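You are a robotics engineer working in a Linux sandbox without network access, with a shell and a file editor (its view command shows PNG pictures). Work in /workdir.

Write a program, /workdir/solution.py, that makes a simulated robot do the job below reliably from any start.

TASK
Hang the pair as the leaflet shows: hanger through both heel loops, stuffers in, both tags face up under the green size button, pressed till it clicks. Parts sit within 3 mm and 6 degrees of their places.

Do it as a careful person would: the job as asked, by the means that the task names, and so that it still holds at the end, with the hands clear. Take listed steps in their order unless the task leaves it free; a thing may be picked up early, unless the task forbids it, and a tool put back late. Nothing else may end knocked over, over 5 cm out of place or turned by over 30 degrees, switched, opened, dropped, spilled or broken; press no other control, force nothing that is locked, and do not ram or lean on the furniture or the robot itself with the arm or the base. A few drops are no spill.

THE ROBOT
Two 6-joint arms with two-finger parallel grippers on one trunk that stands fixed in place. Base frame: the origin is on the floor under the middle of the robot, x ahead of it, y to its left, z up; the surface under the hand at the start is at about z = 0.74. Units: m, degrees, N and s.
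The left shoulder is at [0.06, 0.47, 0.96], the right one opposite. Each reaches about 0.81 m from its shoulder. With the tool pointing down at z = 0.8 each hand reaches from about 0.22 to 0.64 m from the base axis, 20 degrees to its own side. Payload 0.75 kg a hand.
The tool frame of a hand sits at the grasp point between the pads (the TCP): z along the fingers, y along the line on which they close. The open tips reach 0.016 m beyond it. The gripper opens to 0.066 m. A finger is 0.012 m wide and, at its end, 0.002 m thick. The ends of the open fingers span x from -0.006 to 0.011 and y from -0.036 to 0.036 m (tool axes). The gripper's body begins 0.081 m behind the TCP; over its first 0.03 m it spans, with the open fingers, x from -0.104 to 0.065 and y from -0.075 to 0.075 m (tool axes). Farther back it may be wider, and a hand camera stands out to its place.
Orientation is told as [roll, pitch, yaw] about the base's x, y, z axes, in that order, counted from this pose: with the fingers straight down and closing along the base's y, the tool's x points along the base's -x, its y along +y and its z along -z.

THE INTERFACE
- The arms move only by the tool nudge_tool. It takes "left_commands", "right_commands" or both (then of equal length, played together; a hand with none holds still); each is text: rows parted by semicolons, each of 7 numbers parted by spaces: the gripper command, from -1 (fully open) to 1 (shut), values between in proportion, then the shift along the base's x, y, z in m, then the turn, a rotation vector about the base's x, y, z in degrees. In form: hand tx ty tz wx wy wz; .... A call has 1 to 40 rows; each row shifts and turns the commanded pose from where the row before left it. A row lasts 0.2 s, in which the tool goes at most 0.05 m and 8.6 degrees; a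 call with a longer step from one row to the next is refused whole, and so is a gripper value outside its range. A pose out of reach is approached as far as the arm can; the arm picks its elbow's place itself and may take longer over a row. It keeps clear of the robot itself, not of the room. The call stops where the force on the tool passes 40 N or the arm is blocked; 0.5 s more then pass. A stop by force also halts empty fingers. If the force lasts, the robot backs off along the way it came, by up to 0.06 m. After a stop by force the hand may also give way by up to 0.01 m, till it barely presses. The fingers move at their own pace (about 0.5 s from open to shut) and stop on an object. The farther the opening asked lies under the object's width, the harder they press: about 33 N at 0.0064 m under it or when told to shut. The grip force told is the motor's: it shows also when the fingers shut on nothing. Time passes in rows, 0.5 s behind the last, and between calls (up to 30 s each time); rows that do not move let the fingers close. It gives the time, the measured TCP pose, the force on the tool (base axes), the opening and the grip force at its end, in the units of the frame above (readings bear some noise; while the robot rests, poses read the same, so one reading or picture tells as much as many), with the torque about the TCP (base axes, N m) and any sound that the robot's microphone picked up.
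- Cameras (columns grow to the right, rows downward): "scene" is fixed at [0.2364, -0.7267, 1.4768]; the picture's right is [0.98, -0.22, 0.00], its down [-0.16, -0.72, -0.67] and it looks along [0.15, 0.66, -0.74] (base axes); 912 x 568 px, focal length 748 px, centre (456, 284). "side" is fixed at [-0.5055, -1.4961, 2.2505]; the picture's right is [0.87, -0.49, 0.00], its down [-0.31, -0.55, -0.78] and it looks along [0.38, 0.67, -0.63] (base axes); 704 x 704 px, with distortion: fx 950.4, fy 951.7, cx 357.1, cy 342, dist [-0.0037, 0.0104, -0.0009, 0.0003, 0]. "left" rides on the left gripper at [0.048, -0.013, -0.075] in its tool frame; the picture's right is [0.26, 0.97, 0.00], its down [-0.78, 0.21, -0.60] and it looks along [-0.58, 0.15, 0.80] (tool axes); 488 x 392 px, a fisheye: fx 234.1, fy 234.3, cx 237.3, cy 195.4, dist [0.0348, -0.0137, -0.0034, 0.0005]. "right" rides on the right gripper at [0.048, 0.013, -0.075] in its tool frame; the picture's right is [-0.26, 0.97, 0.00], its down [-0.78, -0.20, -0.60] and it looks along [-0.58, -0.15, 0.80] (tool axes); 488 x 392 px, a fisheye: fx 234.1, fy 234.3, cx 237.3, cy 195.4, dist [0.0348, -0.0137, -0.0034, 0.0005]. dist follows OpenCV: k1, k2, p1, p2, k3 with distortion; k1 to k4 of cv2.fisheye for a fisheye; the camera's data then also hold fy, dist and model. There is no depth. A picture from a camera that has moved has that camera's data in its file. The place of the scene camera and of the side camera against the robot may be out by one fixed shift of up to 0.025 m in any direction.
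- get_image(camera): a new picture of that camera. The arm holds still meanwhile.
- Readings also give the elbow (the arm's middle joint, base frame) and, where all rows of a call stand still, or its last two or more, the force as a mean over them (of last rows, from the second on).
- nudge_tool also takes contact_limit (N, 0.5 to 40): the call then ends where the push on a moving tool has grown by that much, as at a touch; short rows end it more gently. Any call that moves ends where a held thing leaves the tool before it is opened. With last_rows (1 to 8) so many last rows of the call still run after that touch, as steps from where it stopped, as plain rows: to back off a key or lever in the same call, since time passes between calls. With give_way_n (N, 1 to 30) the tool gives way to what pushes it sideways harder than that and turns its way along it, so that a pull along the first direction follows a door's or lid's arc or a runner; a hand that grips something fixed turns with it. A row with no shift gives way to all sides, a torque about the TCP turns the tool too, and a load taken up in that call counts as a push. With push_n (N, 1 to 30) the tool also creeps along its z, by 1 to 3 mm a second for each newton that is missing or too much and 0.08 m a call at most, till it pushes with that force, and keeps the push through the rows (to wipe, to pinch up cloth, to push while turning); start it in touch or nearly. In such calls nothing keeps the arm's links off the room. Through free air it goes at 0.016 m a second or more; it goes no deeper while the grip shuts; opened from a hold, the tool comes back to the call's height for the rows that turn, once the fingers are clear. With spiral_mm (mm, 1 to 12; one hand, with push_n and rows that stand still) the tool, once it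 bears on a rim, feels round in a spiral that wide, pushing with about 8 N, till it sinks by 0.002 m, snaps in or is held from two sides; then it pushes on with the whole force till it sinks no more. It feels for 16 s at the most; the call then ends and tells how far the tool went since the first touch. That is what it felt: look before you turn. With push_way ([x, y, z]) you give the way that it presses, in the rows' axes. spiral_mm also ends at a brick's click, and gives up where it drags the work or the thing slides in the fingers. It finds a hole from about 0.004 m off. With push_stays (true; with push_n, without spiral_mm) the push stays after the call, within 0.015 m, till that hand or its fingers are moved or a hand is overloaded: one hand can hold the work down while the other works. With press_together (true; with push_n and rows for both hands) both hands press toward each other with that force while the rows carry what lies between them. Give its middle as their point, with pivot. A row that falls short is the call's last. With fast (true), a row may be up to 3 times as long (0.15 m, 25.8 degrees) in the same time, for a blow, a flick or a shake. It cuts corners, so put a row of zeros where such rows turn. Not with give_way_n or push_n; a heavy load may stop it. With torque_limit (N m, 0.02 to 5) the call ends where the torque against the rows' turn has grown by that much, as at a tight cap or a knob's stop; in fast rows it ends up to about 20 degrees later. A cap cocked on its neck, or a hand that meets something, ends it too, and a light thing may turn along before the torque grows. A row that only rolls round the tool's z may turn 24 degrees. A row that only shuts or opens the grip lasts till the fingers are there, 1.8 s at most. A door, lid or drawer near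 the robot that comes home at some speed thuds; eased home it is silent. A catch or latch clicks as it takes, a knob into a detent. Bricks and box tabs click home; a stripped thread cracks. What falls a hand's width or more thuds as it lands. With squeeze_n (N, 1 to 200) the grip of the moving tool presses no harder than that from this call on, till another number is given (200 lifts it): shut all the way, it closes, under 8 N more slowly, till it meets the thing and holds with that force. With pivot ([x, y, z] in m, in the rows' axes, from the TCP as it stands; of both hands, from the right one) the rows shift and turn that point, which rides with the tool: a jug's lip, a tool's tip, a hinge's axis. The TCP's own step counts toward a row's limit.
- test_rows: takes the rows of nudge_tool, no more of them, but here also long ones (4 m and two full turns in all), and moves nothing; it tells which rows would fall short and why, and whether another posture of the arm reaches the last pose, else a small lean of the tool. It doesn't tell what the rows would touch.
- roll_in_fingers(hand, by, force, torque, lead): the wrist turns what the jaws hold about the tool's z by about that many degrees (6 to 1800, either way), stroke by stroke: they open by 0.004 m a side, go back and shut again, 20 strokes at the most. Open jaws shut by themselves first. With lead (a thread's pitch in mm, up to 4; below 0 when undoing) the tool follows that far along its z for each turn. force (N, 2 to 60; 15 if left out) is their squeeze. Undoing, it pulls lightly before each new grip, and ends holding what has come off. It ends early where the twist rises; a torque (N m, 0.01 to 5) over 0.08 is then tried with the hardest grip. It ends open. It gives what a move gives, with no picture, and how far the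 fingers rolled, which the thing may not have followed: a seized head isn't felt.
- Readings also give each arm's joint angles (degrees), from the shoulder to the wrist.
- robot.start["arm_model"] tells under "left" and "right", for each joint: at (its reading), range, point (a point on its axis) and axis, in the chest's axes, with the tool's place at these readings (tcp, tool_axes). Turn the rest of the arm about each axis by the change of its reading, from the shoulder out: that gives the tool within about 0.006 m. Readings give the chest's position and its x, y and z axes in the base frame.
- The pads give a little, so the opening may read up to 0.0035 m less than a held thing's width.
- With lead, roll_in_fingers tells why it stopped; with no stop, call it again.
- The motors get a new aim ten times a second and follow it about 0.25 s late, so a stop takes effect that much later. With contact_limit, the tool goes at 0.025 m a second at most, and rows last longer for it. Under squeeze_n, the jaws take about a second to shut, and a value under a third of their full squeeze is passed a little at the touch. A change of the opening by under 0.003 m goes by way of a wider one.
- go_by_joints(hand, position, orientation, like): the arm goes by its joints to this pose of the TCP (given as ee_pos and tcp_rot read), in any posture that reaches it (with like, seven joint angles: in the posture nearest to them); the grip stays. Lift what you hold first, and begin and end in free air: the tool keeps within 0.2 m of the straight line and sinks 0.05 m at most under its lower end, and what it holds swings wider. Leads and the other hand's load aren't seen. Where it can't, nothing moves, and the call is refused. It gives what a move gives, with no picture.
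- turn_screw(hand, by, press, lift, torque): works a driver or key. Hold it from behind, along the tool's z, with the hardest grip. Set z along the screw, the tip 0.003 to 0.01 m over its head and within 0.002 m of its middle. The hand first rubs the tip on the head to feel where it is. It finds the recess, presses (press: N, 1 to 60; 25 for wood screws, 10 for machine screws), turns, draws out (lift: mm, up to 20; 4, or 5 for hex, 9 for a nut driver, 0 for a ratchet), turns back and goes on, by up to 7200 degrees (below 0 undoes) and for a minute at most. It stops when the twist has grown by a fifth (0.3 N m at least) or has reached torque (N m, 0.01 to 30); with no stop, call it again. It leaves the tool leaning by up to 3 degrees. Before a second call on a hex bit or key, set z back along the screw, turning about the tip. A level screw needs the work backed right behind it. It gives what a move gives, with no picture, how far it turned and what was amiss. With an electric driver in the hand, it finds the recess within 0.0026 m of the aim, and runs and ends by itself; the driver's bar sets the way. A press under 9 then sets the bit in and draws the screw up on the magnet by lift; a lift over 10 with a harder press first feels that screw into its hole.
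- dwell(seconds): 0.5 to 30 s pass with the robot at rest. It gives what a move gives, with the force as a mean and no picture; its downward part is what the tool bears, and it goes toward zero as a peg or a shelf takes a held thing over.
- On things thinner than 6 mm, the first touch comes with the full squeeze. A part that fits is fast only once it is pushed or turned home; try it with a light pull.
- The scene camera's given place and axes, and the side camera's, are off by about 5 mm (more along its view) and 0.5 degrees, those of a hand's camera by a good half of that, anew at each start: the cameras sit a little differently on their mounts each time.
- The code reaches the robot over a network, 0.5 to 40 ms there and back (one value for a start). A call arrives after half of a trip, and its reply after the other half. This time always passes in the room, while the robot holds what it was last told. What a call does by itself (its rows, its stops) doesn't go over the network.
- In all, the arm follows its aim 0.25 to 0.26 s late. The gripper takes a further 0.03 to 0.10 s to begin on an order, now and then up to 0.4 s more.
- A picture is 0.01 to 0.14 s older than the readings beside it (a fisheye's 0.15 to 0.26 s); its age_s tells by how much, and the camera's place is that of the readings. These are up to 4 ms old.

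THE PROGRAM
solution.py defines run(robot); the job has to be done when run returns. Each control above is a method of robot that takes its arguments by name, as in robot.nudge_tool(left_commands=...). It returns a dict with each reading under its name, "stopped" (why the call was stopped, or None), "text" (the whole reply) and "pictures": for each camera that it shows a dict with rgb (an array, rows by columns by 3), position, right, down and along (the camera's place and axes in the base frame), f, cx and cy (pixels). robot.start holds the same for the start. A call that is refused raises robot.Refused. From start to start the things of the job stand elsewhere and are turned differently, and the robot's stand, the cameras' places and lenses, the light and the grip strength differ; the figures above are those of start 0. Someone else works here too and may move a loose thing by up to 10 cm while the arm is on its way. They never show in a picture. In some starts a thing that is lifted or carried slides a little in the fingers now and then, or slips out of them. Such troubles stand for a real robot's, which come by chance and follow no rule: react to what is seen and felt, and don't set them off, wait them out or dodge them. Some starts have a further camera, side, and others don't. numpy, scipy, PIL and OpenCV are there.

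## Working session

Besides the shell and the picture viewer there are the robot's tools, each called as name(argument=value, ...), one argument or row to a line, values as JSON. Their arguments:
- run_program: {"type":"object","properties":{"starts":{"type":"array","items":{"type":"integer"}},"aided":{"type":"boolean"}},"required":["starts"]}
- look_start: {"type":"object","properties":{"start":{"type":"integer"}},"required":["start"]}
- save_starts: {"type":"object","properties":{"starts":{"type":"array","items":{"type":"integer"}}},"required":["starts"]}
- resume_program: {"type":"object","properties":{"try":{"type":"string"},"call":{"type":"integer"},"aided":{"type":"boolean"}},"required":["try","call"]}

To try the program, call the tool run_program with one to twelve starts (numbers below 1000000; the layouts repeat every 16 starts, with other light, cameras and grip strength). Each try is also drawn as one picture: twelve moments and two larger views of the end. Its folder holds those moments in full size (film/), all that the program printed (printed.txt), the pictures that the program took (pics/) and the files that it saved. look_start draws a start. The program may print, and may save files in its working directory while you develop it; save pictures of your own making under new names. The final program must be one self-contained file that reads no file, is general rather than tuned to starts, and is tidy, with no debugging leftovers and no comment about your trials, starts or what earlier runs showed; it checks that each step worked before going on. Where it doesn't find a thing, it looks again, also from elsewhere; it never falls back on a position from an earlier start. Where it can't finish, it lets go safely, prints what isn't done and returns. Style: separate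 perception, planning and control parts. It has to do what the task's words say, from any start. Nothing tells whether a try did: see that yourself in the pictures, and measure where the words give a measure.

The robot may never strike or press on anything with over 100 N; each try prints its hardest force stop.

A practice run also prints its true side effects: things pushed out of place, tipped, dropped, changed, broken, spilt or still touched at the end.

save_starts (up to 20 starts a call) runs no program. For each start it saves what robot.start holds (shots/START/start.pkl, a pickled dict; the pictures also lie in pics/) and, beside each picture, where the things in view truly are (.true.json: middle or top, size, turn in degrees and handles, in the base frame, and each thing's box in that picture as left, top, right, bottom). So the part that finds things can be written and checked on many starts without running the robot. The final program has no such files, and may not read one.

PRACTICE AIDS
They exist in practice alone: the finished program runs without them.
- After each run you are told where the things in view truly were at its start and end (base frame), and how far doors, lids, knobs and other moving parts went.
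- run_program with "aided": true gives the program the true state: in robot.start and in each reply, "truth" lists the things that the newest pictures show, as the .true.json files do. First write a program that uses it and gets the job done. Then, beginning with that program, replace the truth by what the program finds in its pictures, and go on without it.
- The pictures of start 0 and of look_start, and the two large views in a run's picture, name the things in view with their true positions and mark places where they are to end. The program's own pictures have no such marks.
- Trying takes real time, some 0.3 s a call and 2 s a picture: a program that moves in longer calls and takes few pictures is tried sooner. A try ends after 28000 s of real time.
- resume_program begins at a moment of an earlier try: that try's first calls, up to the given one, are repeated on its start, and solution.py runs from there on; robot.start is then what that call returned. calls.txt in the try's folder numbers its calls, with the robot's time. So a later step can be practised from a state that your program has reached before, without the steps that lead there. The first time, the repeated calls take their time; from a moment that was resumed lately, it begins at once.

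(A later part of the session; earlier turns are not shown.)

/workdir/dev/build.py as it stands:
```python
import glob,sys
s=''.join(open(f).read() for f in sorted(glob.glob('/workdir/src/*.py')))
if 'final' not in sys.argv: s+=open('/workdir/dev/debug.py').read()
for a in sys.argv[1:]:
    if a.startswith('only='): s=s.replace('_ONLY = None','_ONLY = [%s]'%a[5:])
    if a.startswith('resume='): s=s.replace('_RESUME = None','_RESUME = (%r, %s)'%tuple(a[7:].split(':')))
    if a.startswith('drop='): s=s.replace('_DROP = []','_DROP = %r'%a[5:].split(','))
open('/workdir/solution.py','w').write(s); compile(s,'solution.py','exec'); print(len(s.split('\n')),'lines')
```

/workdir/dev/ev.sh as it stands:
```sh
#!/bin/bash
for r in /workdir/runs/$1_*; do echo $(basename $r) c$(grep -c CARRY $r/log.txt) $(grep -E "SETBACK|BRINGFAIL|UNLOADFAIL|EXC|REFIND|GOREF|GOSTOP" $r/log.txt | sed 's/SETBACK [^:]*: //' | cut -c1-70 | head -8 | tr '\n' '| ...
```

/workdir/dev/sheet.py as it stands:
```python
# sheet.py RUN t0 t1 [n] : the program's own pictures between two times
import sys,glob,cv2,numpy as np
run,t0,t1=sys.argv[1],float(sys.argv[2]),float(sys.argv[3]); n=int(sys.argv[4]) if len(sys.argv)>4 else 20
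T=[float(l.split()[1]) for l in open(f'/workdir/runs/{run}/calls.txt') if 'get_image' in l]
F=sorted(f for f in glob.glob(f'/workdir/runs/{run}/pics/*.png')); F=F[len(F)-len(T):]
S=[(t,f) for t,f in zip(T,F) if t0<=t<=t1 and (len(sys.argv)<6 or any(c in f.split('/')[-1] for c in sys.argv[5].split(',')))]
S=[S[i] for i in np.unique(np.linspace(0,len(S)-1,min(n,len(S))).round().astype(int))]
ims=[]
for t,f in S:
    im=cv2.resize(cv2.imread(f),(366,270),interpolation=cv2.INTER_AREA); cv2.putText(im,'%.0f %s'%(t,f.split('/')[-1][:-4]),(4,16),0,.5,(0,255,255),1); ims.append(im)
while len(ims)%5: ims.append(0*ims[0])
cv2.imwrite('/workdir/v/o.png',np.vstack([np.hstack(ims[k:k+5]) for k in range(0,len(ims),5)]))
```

run_program(
  starts=[2003,2004,2005,2007,2011,2014,2015,2016],
)

```text
start 2003: the program ran to its end; ended at 224 s after 158 calls; force stops 0; side effects: none; picture: runs/044_start2003/film.png
truly, at the start (base frame, m): studded hanger middle [0.274, 0.126, 0.771], turned -76.0 degrees; kraft tag middle [0.307, 0.031, 0.763], turned -76.0 degrees; barcode tag middle [0.323, -0.032, 0.763], turned -76.0 degrees; light blue trainer middle [0.317, -0.45, 0.782], turned 141.0 degrees; pulp stuffer middle [0.258, -0.247, 0.772], turned -166.0 degrees; light blue trainer middle [0.444, -0.236, 0.782], turned -170.0 degrees; pulp stuffer middle [0.627, -0.23, 0.772], turned -171.0 degrees; green size button middle [0.513, 0.097, 0.748], turned -137.0 degrees; tag rest middle [0.299, 0.065, 0.751], turned -76.0 degrees; shoe strap middle [0.311, -0.457, 0.802], turned to -0.0 degrees (shut 0.0, open 110.0); shoe strap middle [0.446, -0.245, 0.802], turned to -0.0 degrees (shut 0.0, open 110.0); yellow size button middle [0.47, 0.12, 0.748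], turned -90.0 degrees; red size button middle [0.51, 0.18, 0.748], turned -90.0 degrees
truly, at the end (base frame, m): studded hanger middle [0.356, -0.151, 0.819], turned -89.0 degrees; kraft tag middle [0.355, -0.131, 0.815], turned -180.0 degrees; barcode tag middle [0.356, -0.172, 0.816], turned 2.0 degrees; light blue trainer middle [0.317, -0.45, 0.782], turned 141.0 degrees; pulp stuffer middle [0.258, -0.247, 0.772], turned -166.0 degrees; light blue trainer middle [0.444, -0.236, 0.782], turned -170.0 degrees; pulp stuffer middle [0.627, -0.23, 0.772], turned -171.0 degrees; green size button middle [0.354, -0.151, 0.825], turned 176.0 degrees; shoe strap middle [0.311, -0.457, 0.802], turned to -0.0 degrees (shut 0.0, open 110.0); tag rest middle [0.299, 0.067, 0.751], turned -76.0 degrees; shoe strap middle [0.446, -0.245, 0.802], turned to -0.0 degrees (shut 0.0, open 110.0)
truly, parts that move: shoe strap turns from 0 (shut) to 110 (open) degrees: -0 at the start, -0 to -0 on the way, -0 at the end; shoe strap turns from 0 (shut) to 110 (open) degrees: -0 at the start, -0 to -0 on the way, -0 at the end; shoe strap turns from 0 (shut) to 110 (open) degrees: -0 at the start, -0 to -0 on the way, -0 at the end
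The pair is hung.

start 2004: the program ran to its end; ended at 266 s after 178 calls; force stops 0; side effects: none; picture: runs/044_start2004/film.png
truly, at the start (base frame, m): studded hanger middle [0.282, 0.225, 0.771], turned -76.0 degrees; kraft tag middle [0.314, 0.13, 0.763], turned -76.0 degrees; barcode tag middle [0.33, 0.067, 0.763], turned -76.0 degrees; light blue trainer middle [0.34, -0.563, 0.782], turned 165.0 degrees; pulp stuffer middle [0.262, -0.032, 0.772], turned -166.0 degrees; light blue trainer middle [0.498, -0.072, 0.782], turned -119.0 degrees; pulp stuffer middle [0.42, -0.301, 0.772], turned 109.0 degrees; green size button middle [0.253, -0.252, 0.748], turned 40.0 degrees; tag rest middle [0.306, 0.164, 0.751], turned -76.0 degrees; yellow size button middle [0.47, 0.12, 0.748], turned -90.0 degrees; red size button middle [0.51, 0.18, 0.748], turned -90.0 degrees; shoe strap middle [0.506, -0.077, 0.802], turned to -0.0 degrees (shut 0.0, open 110.0)
truly, at the end (base frame, m): studded hanger middle [0.356, -0.149, 0.819], turned -91.0 degrees; kraft tag middle [0.354, -0.13, 0.815], turned -180.0 degrees; barcode tag middle [0.354, -0.169, 0.816], turned 0.0 degrees; light blue trainer middle [0.34, -0.563, 0.782], turned 165.0 degrees; pulp stuffer middle [0.262, -0.032, 0.772], turned -166.0 degrees; light blue trainer middle [0.498, -0.072, 0.782], turned -119.0 degrees; pulp stuffer middle [0.42, -0.301, 0.772], turned 109.0 degrees; green size button middle [0.354, -0.149, 0.825], turned 37.0 degrees; tag rest middle [0.306, 0.164, 0.751], turned -76.0 degrees
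truly, parts that move: shoe strap turns from 0 (shut) to 110 (open) degrees: -0 at the start, -0 to -0 on the way, -0 at the end; shoe strap turns from 0 (shut) to 110 (open) degrees: -0 at the start, -0 to -0 on the way, -0 at the end; shoe strap turns from 0 (shut) to 110 (open) degrees: -0 at the start, -0 to -0 on the way, -0 at the end
The pair is hung.

start 2005: the program ran to its end; ended at 228 s after 150 calls; force stops 0; side effects: none; picture: runs/044_start2005/film.png
truly, at the start (base frame, m): studded hanger middle [0.406, 0.348, 0.771], turned -97.0 degrees; kraft tag middle [0.403, 0.247, 0.763], turned -97.0 degrees; barcode tag middle [0.395, 0.183, 0.763], turned -97.0 degrees; light blue trainer middle [0.515, -0.291, 0.782], turned 85.0 degrees; pulp stuffer middle [0.439, -0.128, 0.772], turned 74.0 degrees; light blue trainer middle [0.656, 0.036, 0.782], turned -61.0 degrees; pulp stuffer middle [0.445, -0.192, 0.772], turned -86.0 degrees; green size button middle [0.506, -0.124, 0.748], turned -66.0 degrees; shoe strap middle [0.506, -0.291, 0.802], turned to -0.0 degrees (shut 0.0, open 110.0); shoe strap middle [0.665, 0.04, 0.802], turned to -0.0 degrees (shut 0.0, open 110.0); tag rest middle [0.407, 0.282, 0.751], turned -97.0 degrees
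truly, at the end (base frame, m): studded hanger middle [0.456, 0.001, 0.819], turned -90.0 degrees; kraft tag middle [0.454, 0.021, 0.815], turned 179.0 degrees; barcode tag middle [0.453, -0.019, 0.816], turned 0.0 degrees; light blue trainer middle [0.515, -0.291, 0.782], turned 85.0 degrees; pulp stuffer middle [0.439, -0.128, 0.772], turned 74.0 degrees; light blue trainer middle [0.656, 0.036, 0.782], turned -61.0 degrees; pulp stuffer middle [0.445, -0.192, 0.772], turned -86.0 degrees; green size button middle [0.454, 0.001, 0.825], turned -112.0 degrees; tag rest middle [0.407, 0.282, 0.751], turned -97.0 degrees
truly, parts that move: shoe strap turns from 0 (shut) to 110 (open) degrees: -0 at the start, -0 to -0 on the way, -0 at the end; shoe strap turns from 0 (shut) to 110 (open) degrees: -0 at the start, -0 to -0 on the way, -0 at the end; shoe strap turns from 0 (shut) to 110 (open) degrees: -0 at the start, -0 to -0 on the way, -0 at the end
The pair is hung.

start 2007: the program ran to its end; ended at 178 s after 118 calls; force stops 0; side effects: none; picture: runs/044_start2007/film.png
truly, at the start (base frame, m): studded hanger middle [0.309, 0.47, 0.771], turned -101.0 degrees; kraft tag middle [0.299, 0.37, 0.763], turned -101.0 degrees; barcode tag middle [0.287, 0.306, 0.763], turned -101.0 degrees; light blue trainer middle [0.504, -0.214, 0.782], turned -97.0 degrees; pulp stuffer middle [0.31, -0.057, 0.772], turned 23.0 degrees; light blue trainer middle [0.517, -0.04, 0.782], turned -153.0 degrees; pulp stuffer middle [0.381, -0.311, 0.772], turned -45.0 degrees; green size button middle [0.306, 0.149, 0.748], turned 10.0 degrees; shoe strap middle [0.521, -0.049, 0.802], turned to -0.0 degrees (shut 0.0, open 110.0);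 shoe strap middle [0.513, -0.215, 0.802], turned to -0.0 degrees (shut 0.0, open 110.0); yellow size button middle [0.47, 0.32, 0.748], turned -90.0 degrees; red size button middle [0.51, 0.38, 0.748], turned -90.0 degrees; tag rest middle [0.306, 0.404, 0.751], turned -101.0 degrees; leaflet middle [0.756, 0.018, 0.873], turned -81.0 degrees
truly, at the end (base frame, m): studded hanger middle [0.356, 0.05, 0.819], turned -91.0 degrees; kraft tag middle [0.354, 0.07, 0.815], turned 180.0 degrees; barcode tag middle [0.354, 0.03, 0.816], turned 1.0 degrees; light blue trainer middle [0.504, -0.214, 0.782], turned -97.0 degrees; pulp stuffer middle [0.31, -0.057, 0.772], turned 23.0 degrees; light blue trainer middle [0.517, -0.04, 0.782], turned -153.0 degrees; pulp stuffer middle [0.381, -0.311, 0.772], turned -45.0 degrees; green size button middle [0.354, 0.05, 0.825], turned 9.0 degrees; tag rest middle [0.306, 0.404, 0.751], turned -101.0 degrees
truly, parts that move: shoe strap turns from 0 (shut) to 110 (open) degrees: -0 at the start, -0 to -0 on the way, -0 at the end; shoe strap turns from 0 (shut) to 110 (open) degrees: -0 at the start, -0 to -0 on the way, -0 at the end; shoe strap turns from 0 (shut) to 110 (open) degrees: -0 at the start, -0 to -0 on the way, -0 at the end
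The pair is hung.

start 2011: the program ran to its end; ended at 269 s after 200 calls; force stops 0; side effects: none; picture: runs/044_start2011/film.png
truly, at the start (base frame, m): studded hanger middle [0.363, 0.286, 0.771], turned -87.0 degrees; kraft tag middle [0.378, 0.187, 0.763], turned -87.0 degrees; barcode tag middle [0.382, 0.122, 0.763], turned -87.0 degrees; light blue trainer middle [0.476, -0.396, 0.782], turned -151.0 degrees; pulp stuffer middle [0.316, -0.022, 0.772], turned 121.0 degrees; light blue trainer middle [0.559, -0.127, 0.782], turned 41.0 degrees; pulp stuffer middle [0.408, -0.228, 0.772], turned 25.0 degrees; green size button middle [0.428, -0.107, 0.748], turned -78.0 degrees; shoe strap middle [0.553, -0.12, 0.802], turned to -0.0 degrees (shut 0.0, open 110.0); tag rest middle [0.376, 0.222, 0.751], turned -87.0 degrees; yellow size button middle [0.47, 0.17, 0.748], turned -90.0 degrees; red size button middle [0.51, 0.23, 0.748], turned -90.0 degrees; shoe strap middle [0.481, -0.404, 0.802], turned to -0.0 degrees (shut 0.0, open 110.0)
truly, at the end (base frame, m): studded hanger middle [0.355, -0.1, 0.819], turned -90.0 degrees; kraft tag middle [0.354, -0.081, 0.815], turned -180.0 degrees; barcode tag middle [0.354, -0.121, 0.816], turned -1.0 degrees; light blue trainer middle [0.476, -0.396, 0.782], turned -151.0 degrees; pulp stuffer middle [0.316, -0.022, 0.772], turned 121.0 degrees; light blue trainer middle [0.559, -0.127, 0.782], turned 41.0 degrees; pulp stuffer middle [0.408, -0.228, 0.772], turned 25.0 degrees; green size button middle [0.354, -0.1, 0.825], turned -105.0 degrees; tag rest middle [0.376, 0.222, 0.751], turned -87.0 degrees
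truly, parts that move: shoe strap turns from 0 (shut) to 110 (open) degrees: -0 at the start, -0 to -0 on the way, -0 at the end; shoe strap turns from 0 (shut) to 110 (open) degrees: -0 at the start, -0 to -0 on the way, -0 at the end; shoe strap turns from 0 (shut) to 110 (open) degrees: -0 at the start, -0 to -0 on the way, -0 at the end
The pair is hung.

start 2014: the program ran to its end; ended at 245 s after 185 calls; force stops 0; side effects: none; picture: runs/044_start2014/film.png
truly, at the start (base frame, m): studded hanger middle [0.354, 0.127, 0.771], turned -95.0 degrees; kraft tag middle [0.354, 0.027, 0.763], turned -95.0 degrees; barcode tag middle [0.348, -0.038, 0.763], turned -95.0 degrees; light blue trainer middle [0.555, -0.525, 0.782], turned -75.0 degrees; pulp stuffer middle [0.544, -0.038, 0.772], turned 25.0 degrees; light blue trainer middle [0.495, -0.404, 0.782], turned 88.0 degrees; pulp stuffer middle [0.358, -0.34, 0.772], turned -49.0 degrees; green size button middle [0.479, -0.12, 0.748], turned -49.0 degrees; tag rest middle [0.357, 0.062, 0.751], turned -95.0 degrees; yellow size button middle [0.52, 0.12, 0.748], turned -90.0 degrees; red size button middle [0.56, 0.18, 0.748], turned -90.0 degrees; shoe strap middle [0.485, -0.404, 0.802], turned to -0.0 degrees (shut 0.0, open 110.0)
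truly, at the end (base frame, m): studded hanger middle [0.406, -0.149, 0.819], turned -90.0 degrees; kraft tag middle [0.405, -0.129, 0.815], turned 180.0 degrees; barcode tag middle [0.405, -0.169, 0.816], turned 1.0 degrees; light blue trainer middle [0.555, -0.525, 0.782], turned -75.0 degrees; pulp stuffer middle [0.544, -0.038, 0.772], turned 25.0 degrees; light blue trainer middle [0.495, -0.404, 0.782], turned 88.0 degrees; pulp stuffer middle [0.358, -0.34, 0.772], turned -49.0 degrees; green size button middle [0.405, -0.149, 0.825], turned -49.0 degrees; tag rest middle [0.357, 0.062, 0.751], turned -95.0 degrees
truly, parts that move: shoe strap turns from 0 (shut) to 110 (open) degrees: -0 at the start, -0 to -0 on the way, -0 at the end; shoe strap turns from 0 (shut) to 110 (open) degrees: -0 at the start, -0 to -0 on the way, -0 at the end; shoe strap turns from 0 (shut) to 110 (open) degrees: -0 at the start, -0 to -0 on the way, -0 at the end
The pair is hung.

start 2015: the program ran to its end; ended at 806 s after 419 calls; force stops 0; side effects: none; picture: runs/044_start2015/film.png
truly, at the start (base frame, m): studded hanger middle [0.425, 0.331, 0.771], turned -101.0 degrees; kraft tag middle [0.414, 0.231, 0.763], turned -101.0 degrees; barcode tag middle [0.401, 0.167, 0.763], turned -101.0 degrees; light blue trainer middle [0.47, -0.47, 0.782], turned -109.0 degrees; pulp stuffer middle [0.446, -0.225, 0.772], turned 59.0 degrees; light blue trainer middle [0.57, -0.257, 0.782], turned -169.0 degrees; pulp stuffer middle [0.42, -0.155, 0.772], turned -62.0 degrees; green size button middle [0.519, -0.037, 0.748], turned -175.0 degrees; shoe strap middle [0.571, -0.266, 0.802], turned to -0.0 degrees (shut 0.0, open 110.0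); tag rest middle [0.421, 0.265, 0.751], turned -101.0 degrees; yellow size button middle [0.57, 0.22, 0.748], turned -90.0 degrees; shoe strap middle [0.479, -0.473, 0.802], turned to -0.0 degrees (shut 0.0, open 110.0)
truly, at the end (base frame, m): studded hanger middle [0.456, -0.05, 0.819], turned -90.0 degrees; kraft tag middle [0.471, 0.169, 0.768], turned -46.0 degrees; barcode tag middle [0.467, 0.161, 0.749], turned 5.0 degrees; light blue trainer middle [0.47, -0.47, 0.782], turned -109.0 degrees; pulp stuffer middle [0.446, -0.225, 0.772], turned 59.0 degrees; light blue trainer middle [0.57, -0.257, 0.782], turned -169.0 degrees; pulp stuffer middle [0.42, -0.155, 0.772], turned -62.0 degrees; green size button middle [0.34, -0.038, 0.748], turned -174.0 degrees; tag rest middle [0.424, 0.264, 0.751], turned -101.0 degrees
truly, parts that move: shoe strap turns from 0 (shut) to 110 (open) degrees: -0 at the start, -0 to -0 on the way, -0 at the end; shoe strap turns from 0 (shut) to 110 (open) degrees: -0 at the start, -0 to -0 on the way, -0 at the end; shoe strap turns from 0 (shut) to 110 (open) degrees: -0 at the start, -0 to -0 on the way, -0 at the end
Not done: kraft tag, barcode tag, green button

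start 2016: the program ran to its end; ended at 280 s after 206 calls; force stops 0; side effects: none; picture: runs/044_start2016/film.png
truly, at the start (base frame, m): studded hanger middle [0.297, 0.316, 0.771], turned -97.0 degrees; kraft tag middle [0.294, 0.216, 0.763], turned -97.0 degrees; barcode tag middle [0.285, 0.152, 0.763], turned -97.0 degrees; light blue trainer middle [0.358, -0.362, 0.782], turned 13.0 degrees; pulp stuffer middle [0.354, -0.175, 0.772], turned 108.0 degrees; light blue trainer middle [0.47, 0.087, 0.782], turned 1.0 degrees; pulp stuffer middle [0.251, -0.248, 0.772], turned -116.0 degrees; green size button middle [0.201, 0.334, 0.748], turned -103.0 degrees; shoe strap middle [0.47, 0.096, 0.802], turned to -0.0 degrees (shut 0.0, open 110.0); shoe strap middle [0.356, -0.353, 0.802], turned to -0.0 degrees (shut 0.0, open 110.0); tag rest middle [0.298, 0.251, 0.751], turned -97.0 degrees; yellow size button middle [0.42, 0.22, 0.748], turned -90.0 degrees; red size button middle [0.46, 0.28, 0.748], turned -90.0 degrees; leaflet middle [0.714, -0.053, 0.873], turned -82.0 degrees
truly, at the end (base frame, m): studded hanger middle [0.306, -0.051, 0.819], turned -88.0 degrees; kraft tag middle [0.303, -0.031, 0.815], turned -179.0 degrees; barcode tag middle [0.304, -0.071, 0.816], turned 0.0 degrees; light blue trainer middle [0.358, -0.362, 0.782], turned 13.0 degrees; pulp stuffer middle [0.354, -0.175, 0.772], turned 108.0 degrees; light blue trainer middle [0.47, 0.087, 0.782], turned 1.0 degrees; pulp stuffer middle [0.251, -0.248, 0.772], turned -116.0 degrees; green size button middle [0.304, -0.052, 0.825], turned -5.0 degrees; tag rest middle [0.298, 0.251, 0.751], turned -97.0 degrees; shoe strap middle [0.356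, -0.353, 0.802], turned to -0.0 degrees (shut 0.0, open 110.0); yellow size button middle [0.42, 0.22, 0.748], turned -90.0 degrees
truly, parts that move: shoe strap turns from 0 (shut) to 110 (open) degrees: -0 at the start, -0 to -0 on the way, -0 at the end; shoe strap turns from 0 (shut) to 110 (open) degrees: -0 at the start, -0 to -0 on the way, -0 at the end; shoe strap turns from 0 (shut) to 110 (open) degrees: -0 at the start, -0 to -0 on the way, -0 at the end
The pair is hung.
```

```bash
cd /workdir; dev/ev.sh 044; grep -h "TESTDROP row.*\[\]\|TEXT TESTDROP\|discover\|ENDS\|SETBACK\|CARRY\|PLACED\|shut" runs/044_start2015/log.txt | cut -c1-190 | sed -n 12,110p
```

```text
044_start2003 c5 76.6 BRINGFAIL the right arm was stopped: TESTDROP row 9 of 23 at | 80.1 the kraft tag has slipped| 223.8 END cpu 34 pics 63 call
044_start2004 c6 154.1 BRINGFAIL the right arm was stopped: TESTDROP row 13 of 25 at| 157.8 the barcode tag has slipped| 265.7 END cpu 39 pics 71 call
044_start2005 c5 114.1 BRINGFAIL the left arm was stopped: TESTDROP row 17 of 22 at | 118.0 the barcode tag has slipped| 199.0 REFIND False| 227.5 END cpu 39 pics 60 call
044_start2007 c4 177.4 END cpu 22 pics 46 call
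044_start2011 c6 146.0 BRINGFAIL the right arm was stopped: TESTDROP row 6 of 20 at | 148.5 the barcode tag has slipped| 268.9 END cpu 31 pics 72 call
044_start2014 c6 111.1 BRINGFAIL the right arm was stopped: TESTDROP row 8 of 40 at | 114.6 the barcode tag has slipped| 147.5 BRINGFAIL the right arm was stopped: TESTDROP row 2 of 28 at | 151.0 the barcode tag has slipped| 244.7 END cpu 29 pics 75 call
044_start2015 c18 46.8 REFIND False| 55.6 REFIND False| 62.0 REFIND False| 145.7 BRINGFAIL the left arm was stopped: TESTDROP row 32 of 40 at | 148.7 the kraft tag has slipped| 232.9 BRINGFAIL the left arm was stopped: TESTDROP row 21 of 40 at | 235.8 the kraft tag has slipped| 305.1 the barcode tag has moved| 805.6 END cpu 238 pics 164 ca
044_start2016 c6 73.2 BRINGFAIL the left arm was stopped: TESTDROP row 13 of 23 at | 76.2 the kraft tag has slipped| 117.8 BRINGFAIL the left arm was stopped: TESTDROP row 8 of 40 at [| 120.9 the kraft tag has slipped| 279.5 END cpu 39 pics 80 call
  46.8   shut 25 gap 17.9 25.7
  55.6   shut 25 gap 17.8 25.9
  62.0   shut 25 gap 17.8 25.9
  65.7 PLACED green button 1.0 mm 0.0 0.4 deg [ 0.22 -1.   -0.07]
  65.7 CARRY hanger left final tip [-28.   0.   9.] lean 35b roll 0 cost 3.6 from [445. 322. 762.] -12 to [476. -55. 810.] -0 call 40
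  83.4   shut 25 gap 5.8 25.7
 120.1 PLACED hanger 0.8 mm 0.6 0.2 deg [ 0.64 -0.39 -0.44]
 120.1 CARRY kraft tag left final tip [-41.   0.  -3.] lean 30b roll 0 cost 5.2 from [429. 224. 762.] -12 to [450. -53. 814.] -90 call 73
 134.5   shut 12 gap 39.4 12.2
 145.0    TEXT TESTDROP row 32 of 40 at [0.4426, 0.1125, 0.8688] []
 148.7   shut 12 gap 0.0 0.1
 148.7 SETBACK kraft tag : the kraft tag has slipped
 149.6   shut 12 gap 0.0 0.0
 153.9   discover kraft tag ['left', 'scene', 'side'] True [438. 157. 758.] 112 tilt 23
 165.7 CARRY kraft tag left aside tip [-36.   0.  -3.] lean 20b roll 0 cost 6.1 from [438. 157. 758.] 112 to [390. 227. 762.] -177 call 105
 179.0   ENDS kraft tag False
 223.9   shut 12 gap 39.4 12.7
 232.1    TEXT TESTDROP row 21 of 40 at [0.4478, 0.1574, 0.8139] []
 235.8   shut 12 gap 0.0 0.2
 235.8 SETBACK kraft tag : the kraft tag has slipped
 236.8   shut 12 gap 0.0 0.2
 241.8   discover kraft tag ['left', 'scene', 'side'] True [464. 174. 744.] 54 tilt 10
 254.8 CARRY barcode tag left aside tip [-36.   0.  -3.] lean 0b roll 0 cost 9.1 from [416. 160. 763.] -12 to [406. 182. 762.] 63 call 169
 277.9   shut 12 gap 39.4 12.8
 293.1 PLACED barcode tag 0.9 mm 0.2 0.2 deg [-0.58 -0.54  0.24]
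 293.1 CARRY kraft tag left aside tip [-36.   0.   2.] lean 0b roll 0 cost 14.6 from [464. 174. 744.] 55 to [391. 231. 762.] 168 call 199
 297.9   ENDS kraft tag False
 305.1 SETBACK kraft tag : the barcode tag has moved
 307.6 CARRY barcode tag left aside tip [-41.   0.  -3.] lean 5b roll 0 cost 8.8 from [425. 172. 763.] 78 to [410. 178. 762.] 48 call 211
 329.5   shut 12 gap 0.0 6.3
 330.5 SETBACK kraft tag : the grip on the barcode tag is amiss
 332.6 CARRY barcode tag left aside tip [-41.   0.  -3.] lean 5b roll 0 cost 8.5 from [435. 172. 759.] 79 to [411. 178. 762.] 48 call 225
 345.4   discover barcode tag ['left', 'scene', 'side'] True [440. 172. 750.] 82 tilt 9
 345.4 SETBACK kraft tag : the hand's camera does not make out the barcode tag
 353.1 CARRY barcode tag left aside tip [-36.   0.   2.] lean 0b roll 0 cost 18.6 from [440. 172. 750.] 82 to [411. 178. 762.] 48 call 237
 356.5   ENDS barcode tag False
 363.2   shut 12 gap 38.9 10.5
 366.4   shut 12 gap 0.0 6.4
 366.4 SETBACK kraft tag : the barcode tag has slipped
 367.4   shut 12 gap 0.0 6.7
 371.6   discover barcode tag ['left', 'scene', 'side'] True [461. 177. 750.] 95 tilt 21
 388.5   discover kraft tag ['scene', 'side'] False [464. 172. 744.] 54 tilt 10
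 388.5   discover kraft tag ['scene', 'side'] False [464. 172. 744.] 54 tilt 10
 404.3   discover kraft tag ['left'] True [480. 180. 750.] 61 tilt 17
 404.3 CARRY kraft tag left final tip [-41.   0.  -3.] lean 30c roll 0 cost 4.8 from [480. 180. 750.] 61 to [450. -55. 813.] -90 call 269
 413.5   discover kraft tag ['scene', 'side', 'left'] False [480. 180. 750.] 61 tilt 17
 413.5 SETBACK kraft tag : the kraft tag has moved
 430.9   discover kraft tag ['scene', 'side'] False [480. 180. 750.] 61 tilt 17
 441.3   discover kraft tag ['left'] False [480. 180. 750.] 61 tilt 17
 447.2   discover kraft tag ['left'] True [401. 169. 765.] 79 tilt 31
 447.2 CARRY kraft tag left aside tip [-24.   0.   2.] lean 0b roll 0 cost 12.8 from [401. 169. 765.] 79 to [418. 164. 762.] 3 call 285
 458.4   discover kraft tag ['scene', 'side', 'left'] False [402. 169. 765.] 79 tilt 31
 458.4 SETBACK kraft tag : the kraft tag has moved
 475.4   discover kraft tag ['scene', 'side'] True [411. 144. 762.] -15 tilt 13
 475.4 CARRY kraft tag left aside tip [-24.   0.   2.] lean 0b roll 0 cost 12.0 from [411. 144. 762.] -15 to [418. 164. 762.] 3 call 296
 491.2   ENDS kraft tag True
 491.2 SETBACK kraft tag : the kraft tag lies the other way round
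 494.3 CARRY kraft tag left final tip [-41.   0.  -4.] lean 30c roll 4 cost 5.9 from [367. 158. 753.] 168 to [450. -55. 813.] -90 call 304
 504.1   discover kraft tag ['scene', 'side', 'left'] False [367. 158. 753.] 168 tilt 15
 504.1 SETBACK kraft tag : the kraft tag has moved
 519.2   discover kraft tag ['scene', 'side'] False [367. 158. 753.] 168 tilt 15
 528.5   discover kraft tag ['left'] True [487. 179. 751.] 58 tilt 21
 528.5 CARRY kraft tag left aside tip [-20.   0.  -1.] lean 25b roll 0 cost 17.0 from [487. 179. 751.] 58 to [418. 207. 762.] -71 call 318
 536.1   discover kraft tag ['scene', 'side', 'left'] False [487. 179. 751.] 58 tilt 21
 536.1 SETBACK kraft tag : the kraft tag has moved
 551.2   discover kraft tag ['scene', 'side'] False [487. 179. 751.] 58 tilt 21
 560.5   discover kraft tag ['left'] False [487. 179. 751.] 58 tilt 21
 565.8   discover kraft tag ['left'] False [487. 179. 751.] 58 tilt 21
 580.0   discover kraft tag ['right'] True [562. 206. 754.] -26 tilt 9
 580.0 CARRY kraft tag left final tip [-41.   0.  -4.] lean 16c roll 4 cost 6.7 from [562. 206. 754.] -26 to [450. -55. 813.] -90 call 338
 595.3   discover kraft tag ['scene', 'side', 'left'] False [562. 206. 754.] -26 tilt 9
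 595.3 SETBACK kraft tag : the kraft tag has moved
 610.9   discover kraft tag ['scene', 'side'] False [562. 206. 754.] -26 tilt 9
 621.0   discover kraft tag ['left'] False [562. 206. 754.] -26 tilt 9
 625.6   discover kraft tag ['left'] False [562. 206. 754.] -26 tilt 9
 640.4   discover kraft tag ['right'] True [561. 205. 754.] -26 tilt 13
 640.4 CARRY kraft tag left final tip [-41.   0.  -4.] lean 16c roll 4 cost 8.2 from [561. 205. 754.] -26 to [450. -55. 813.] -90 call 361
 658.1   discover kraft tag ['scene', 'side', 'left'] False [561. 205. 754.] -26 tilt 13
 658.1 SETBACK kraft tag : the kraft tag has moved
 673.4   discover kraft tag ['scene', 'side'] False [561. 205. 754.] -26 tilt 13
 684.0   discover kraft tag ['left'] False [561. 205. 754.] -26 tilt 13
 688.4   discover kraft tag ['left'] False [561. 205. 754.] -26 tilt 13
 702.8   discover kraft tag ['right'] True [562. 207. 754.] -29 tilt 11
 702.8 CARRY kraft tag left final tip [-41.   0.  -4.] lean 16c roll 4 cost 7.7 from [562. 207. 754.] -29 to [450. -55. 813.] -90 call 384
 720.6   discover kraft tag ['scene', 'side', 'left'] False [562. 206. 754.] -29 tilt 11
 720.6 SETBACK kraft tag : the kraft tag has moved
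 736.1   discover kraft tag ['scene', 'side'] False [562. 206. 754.] -29 tilt 11
 748.6   discover kraft tag ['left'] False [562. 206. 754.] -29 tilt 11
 753.2   discover kraft tag ['left'] False [562. 206. 754.] -29 tilt 11
 767.6   discover kraft tag ['right'] True [562. 206. 753.] -25 tilt 12
 767.6 CARRY kraft tag left final tip [-41.   0.  -4.] lean 16c roll 4 cost 7.9 from [562. 206. 753.] -25 to [450. -55. 813.] -90 call 407
 787.4   discover kraft tag ['scene', 'side', 'left'] False [562. 206. 753.] -25 tilt 12
 787.4 SETBACK kraft tag : the kraft tag has moved
 805.6   discover kraft tag ['scene', 'side'] False [562. 206. 753.] -25 tilt 12
```

```bash
cd /workdir; python dev/sheet.py 044_start2015 235 410 12 left; grep -n "pic .* left" runs/044_start2015/log.txt | awk '$2>235 && $2<410' | cut -c1-150
```

```text
191: 241.8   pic 48 call 159 left 0.1s res:0.53/205/1 jig:0.58/30/0 bar:0.69/256/28
206: 263.3   pic 56 call 172 left 0.1s res:0.52/244/2 jig:0.61/19/0 kra:0.45/190/1 *bar:0.72/260/0
213: 273.1   pic 57 call 180 left 0.1s res:0.41/216/2 kra:0.48/200/1 *bar:0.69/260/1
217: 276.2   pic 58 call 183 left 0.1s res:0.30/201/1 kra:0.47/172/0 *bar:0.69/260/0
220: 277.9   pic 59 call 185 left 0.1s *bar:0.70/260/2 res:0.22/178/1! kra:0.47/171/0
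223: 279.8   pic 60 call 187 left 0.1s *bar:0.70/260/1 res:0.43/196/1 jig:-0.16/13/0! kra:0.62/42/0
226: 285.6   pic 61 call 190 left 0.1s *bar:0.68/260/0 res:0.42/260/0 kra:0.44/98/0
230: 288.9   pic 62 call 193 left 0.1s *bar:0.66/260/0 res:0.56/260/0 kra:0.39/59/1
234: 290.3   pic 63 call 195 left 0.1s *bar:0.66/260/0 res:0.57/260/0 kra:0.35/54/1
238: 293.1   pic 64 call 198 left 0.1s res:0.45/260/1 kra:0.40/94/0 *bar:0.64/260/1
243: 297.9   pic 66 call 201 left 0.1s res:0.32/260/1 bar:0.62/260/1 *kra:0.51/260/0
246: 300.7   pic 67 call 203 left 0.1s res:0.30/250/1 bar:0.12/260/12!! yel:0.68/15/0 *kra:0.46/260/0
252: 305.1   pic 70 call 209 left 0.3s res:0.26/222/0! bar:0.31/260/16 yel:0.61/22/0 *kra:0.51/260/2
259: 317.2   pic 72 call 214 left 0.3s res:0.51/83/0 jig:0.63/260/2 han:0.64/71/0 kra:0.44/165/1 rig:-0.20/8/0! stu:-0.24/5/0! *bar:0.43/260/10
262: 321.4   pic 73 call 217 left 0.2s res:0.53/86/0 jig:0.64/212/2 kra:0.47/183/2 rig:-0.27/4/0! *bar:0.33/260/11
267: 326.1   pic 74 call 221 left 0.3s res:0.33/116/1 jig:0.62/175/1 kra:0.47/203/1 *bar:0.28/260/5
275: 343.0   pic 76 call 228 left 0.1s res:0.29/260/1 kra:0.29/58/0 *bar:0.57/258/62!
278: 345.4   pic 78 call 231 left 0.1s res:0.27/246/0! kra:0.26/59/0! *bar:0.58/260/65!
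280: 345.4   pic 80 call 233 left 0.2s res:0.23/260/0! kra:0.14/217/0!!
289: 356.5   pic 84 call 239 left 0.1s res:0.27/236/0! kra:0.41/104/0 *bar:0.64/260/0
292: 359.1   pic 85 call 241 left 0.1s res:0.25/248/1! kra:0.38/100/0 *bar:0.61/260/0
295: 360.8   pic 86 call 243 left 0.1s res:0.34/260/1 kra:0.41/99/0 *bar:0.60/260/0
299: 363.2   pic 87 call 246 left 0.2s *bar:0.57/260/13 res:0.39/251/1 kra:0.02/125/1!!
309: 371.6   pic 88 call 254 left 0.1s res:0.30/249/6 kra:0.01/251/4!!
327: 404.3   pic 98 call 269 left 0.1s res:0.65/255/3 jig:-0.17/12/0! bar:0.30/159/5
```

View /workdir/v/o.png

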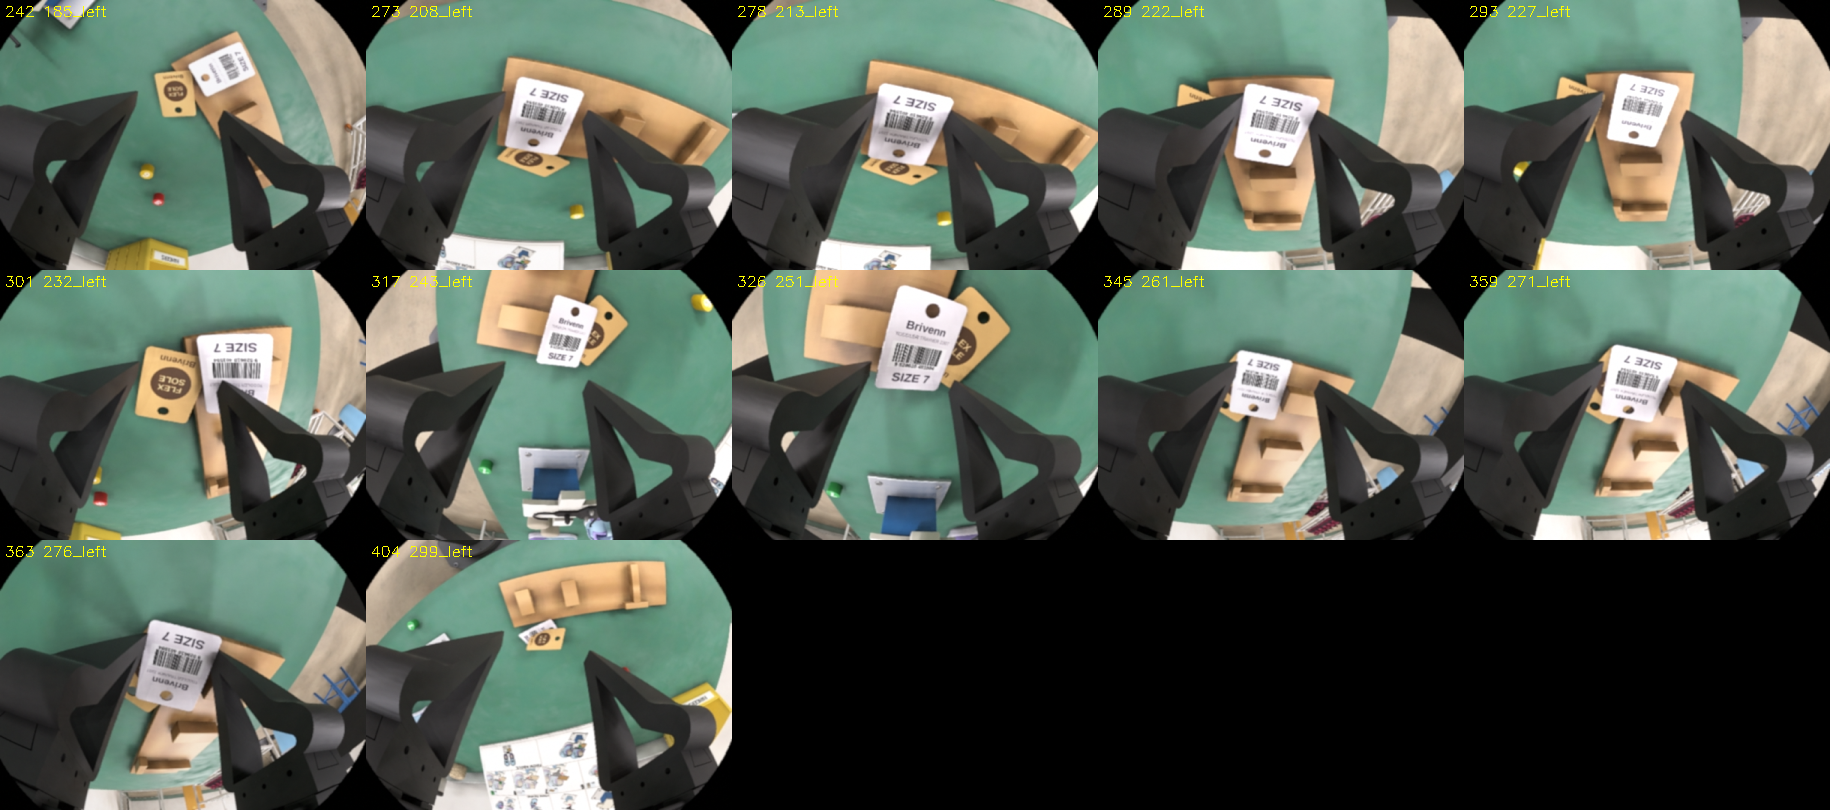

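```bash
cd /workdir; cp -r src bak/src_1350; python dev/build.py final; cp solution.py bak/solution_final_045.py; grep -c "_log\|_DROP\|pickle\|open(" solution.py; head -30 solution.py; df -h . | tail -1
```

```text
2939 lines
0
"""Hang a pair of trainers on a studded hanger, as the leaflet shows.

The file has four parts: models (arm, parts), perception (edge fitting into one Gaussian
estimate of arms, cameras and things), planning (grasps, relays, paths) and control (moves,
visual servoing, the steps of the job).  Lengths are in metres and angles in radians, except
in the shapes of the parts (millimetres) and where a name or comment says degrees.
"""
import os

os.environ.setdefault("OMP_NUM_THREADS", "1")
os.environ.setdefault("OPENBLAS_NUM_THREADS", "1")

import collections
import itertools
import math
import re
from dataclasses import dataclass, field, replace

import cv2
import numpy as np
from scipy.spatial import ConvexHull
from scipy.spatial.transform import Rotation

MM = 0.001
DEG = math.pi / 180
TABLE_Z = 0.74
HANDS = ("left", "right")
UP = np.array([0.0, 0.0, 1.0])


/dev/vda        252G   18G   64G  22% /
```

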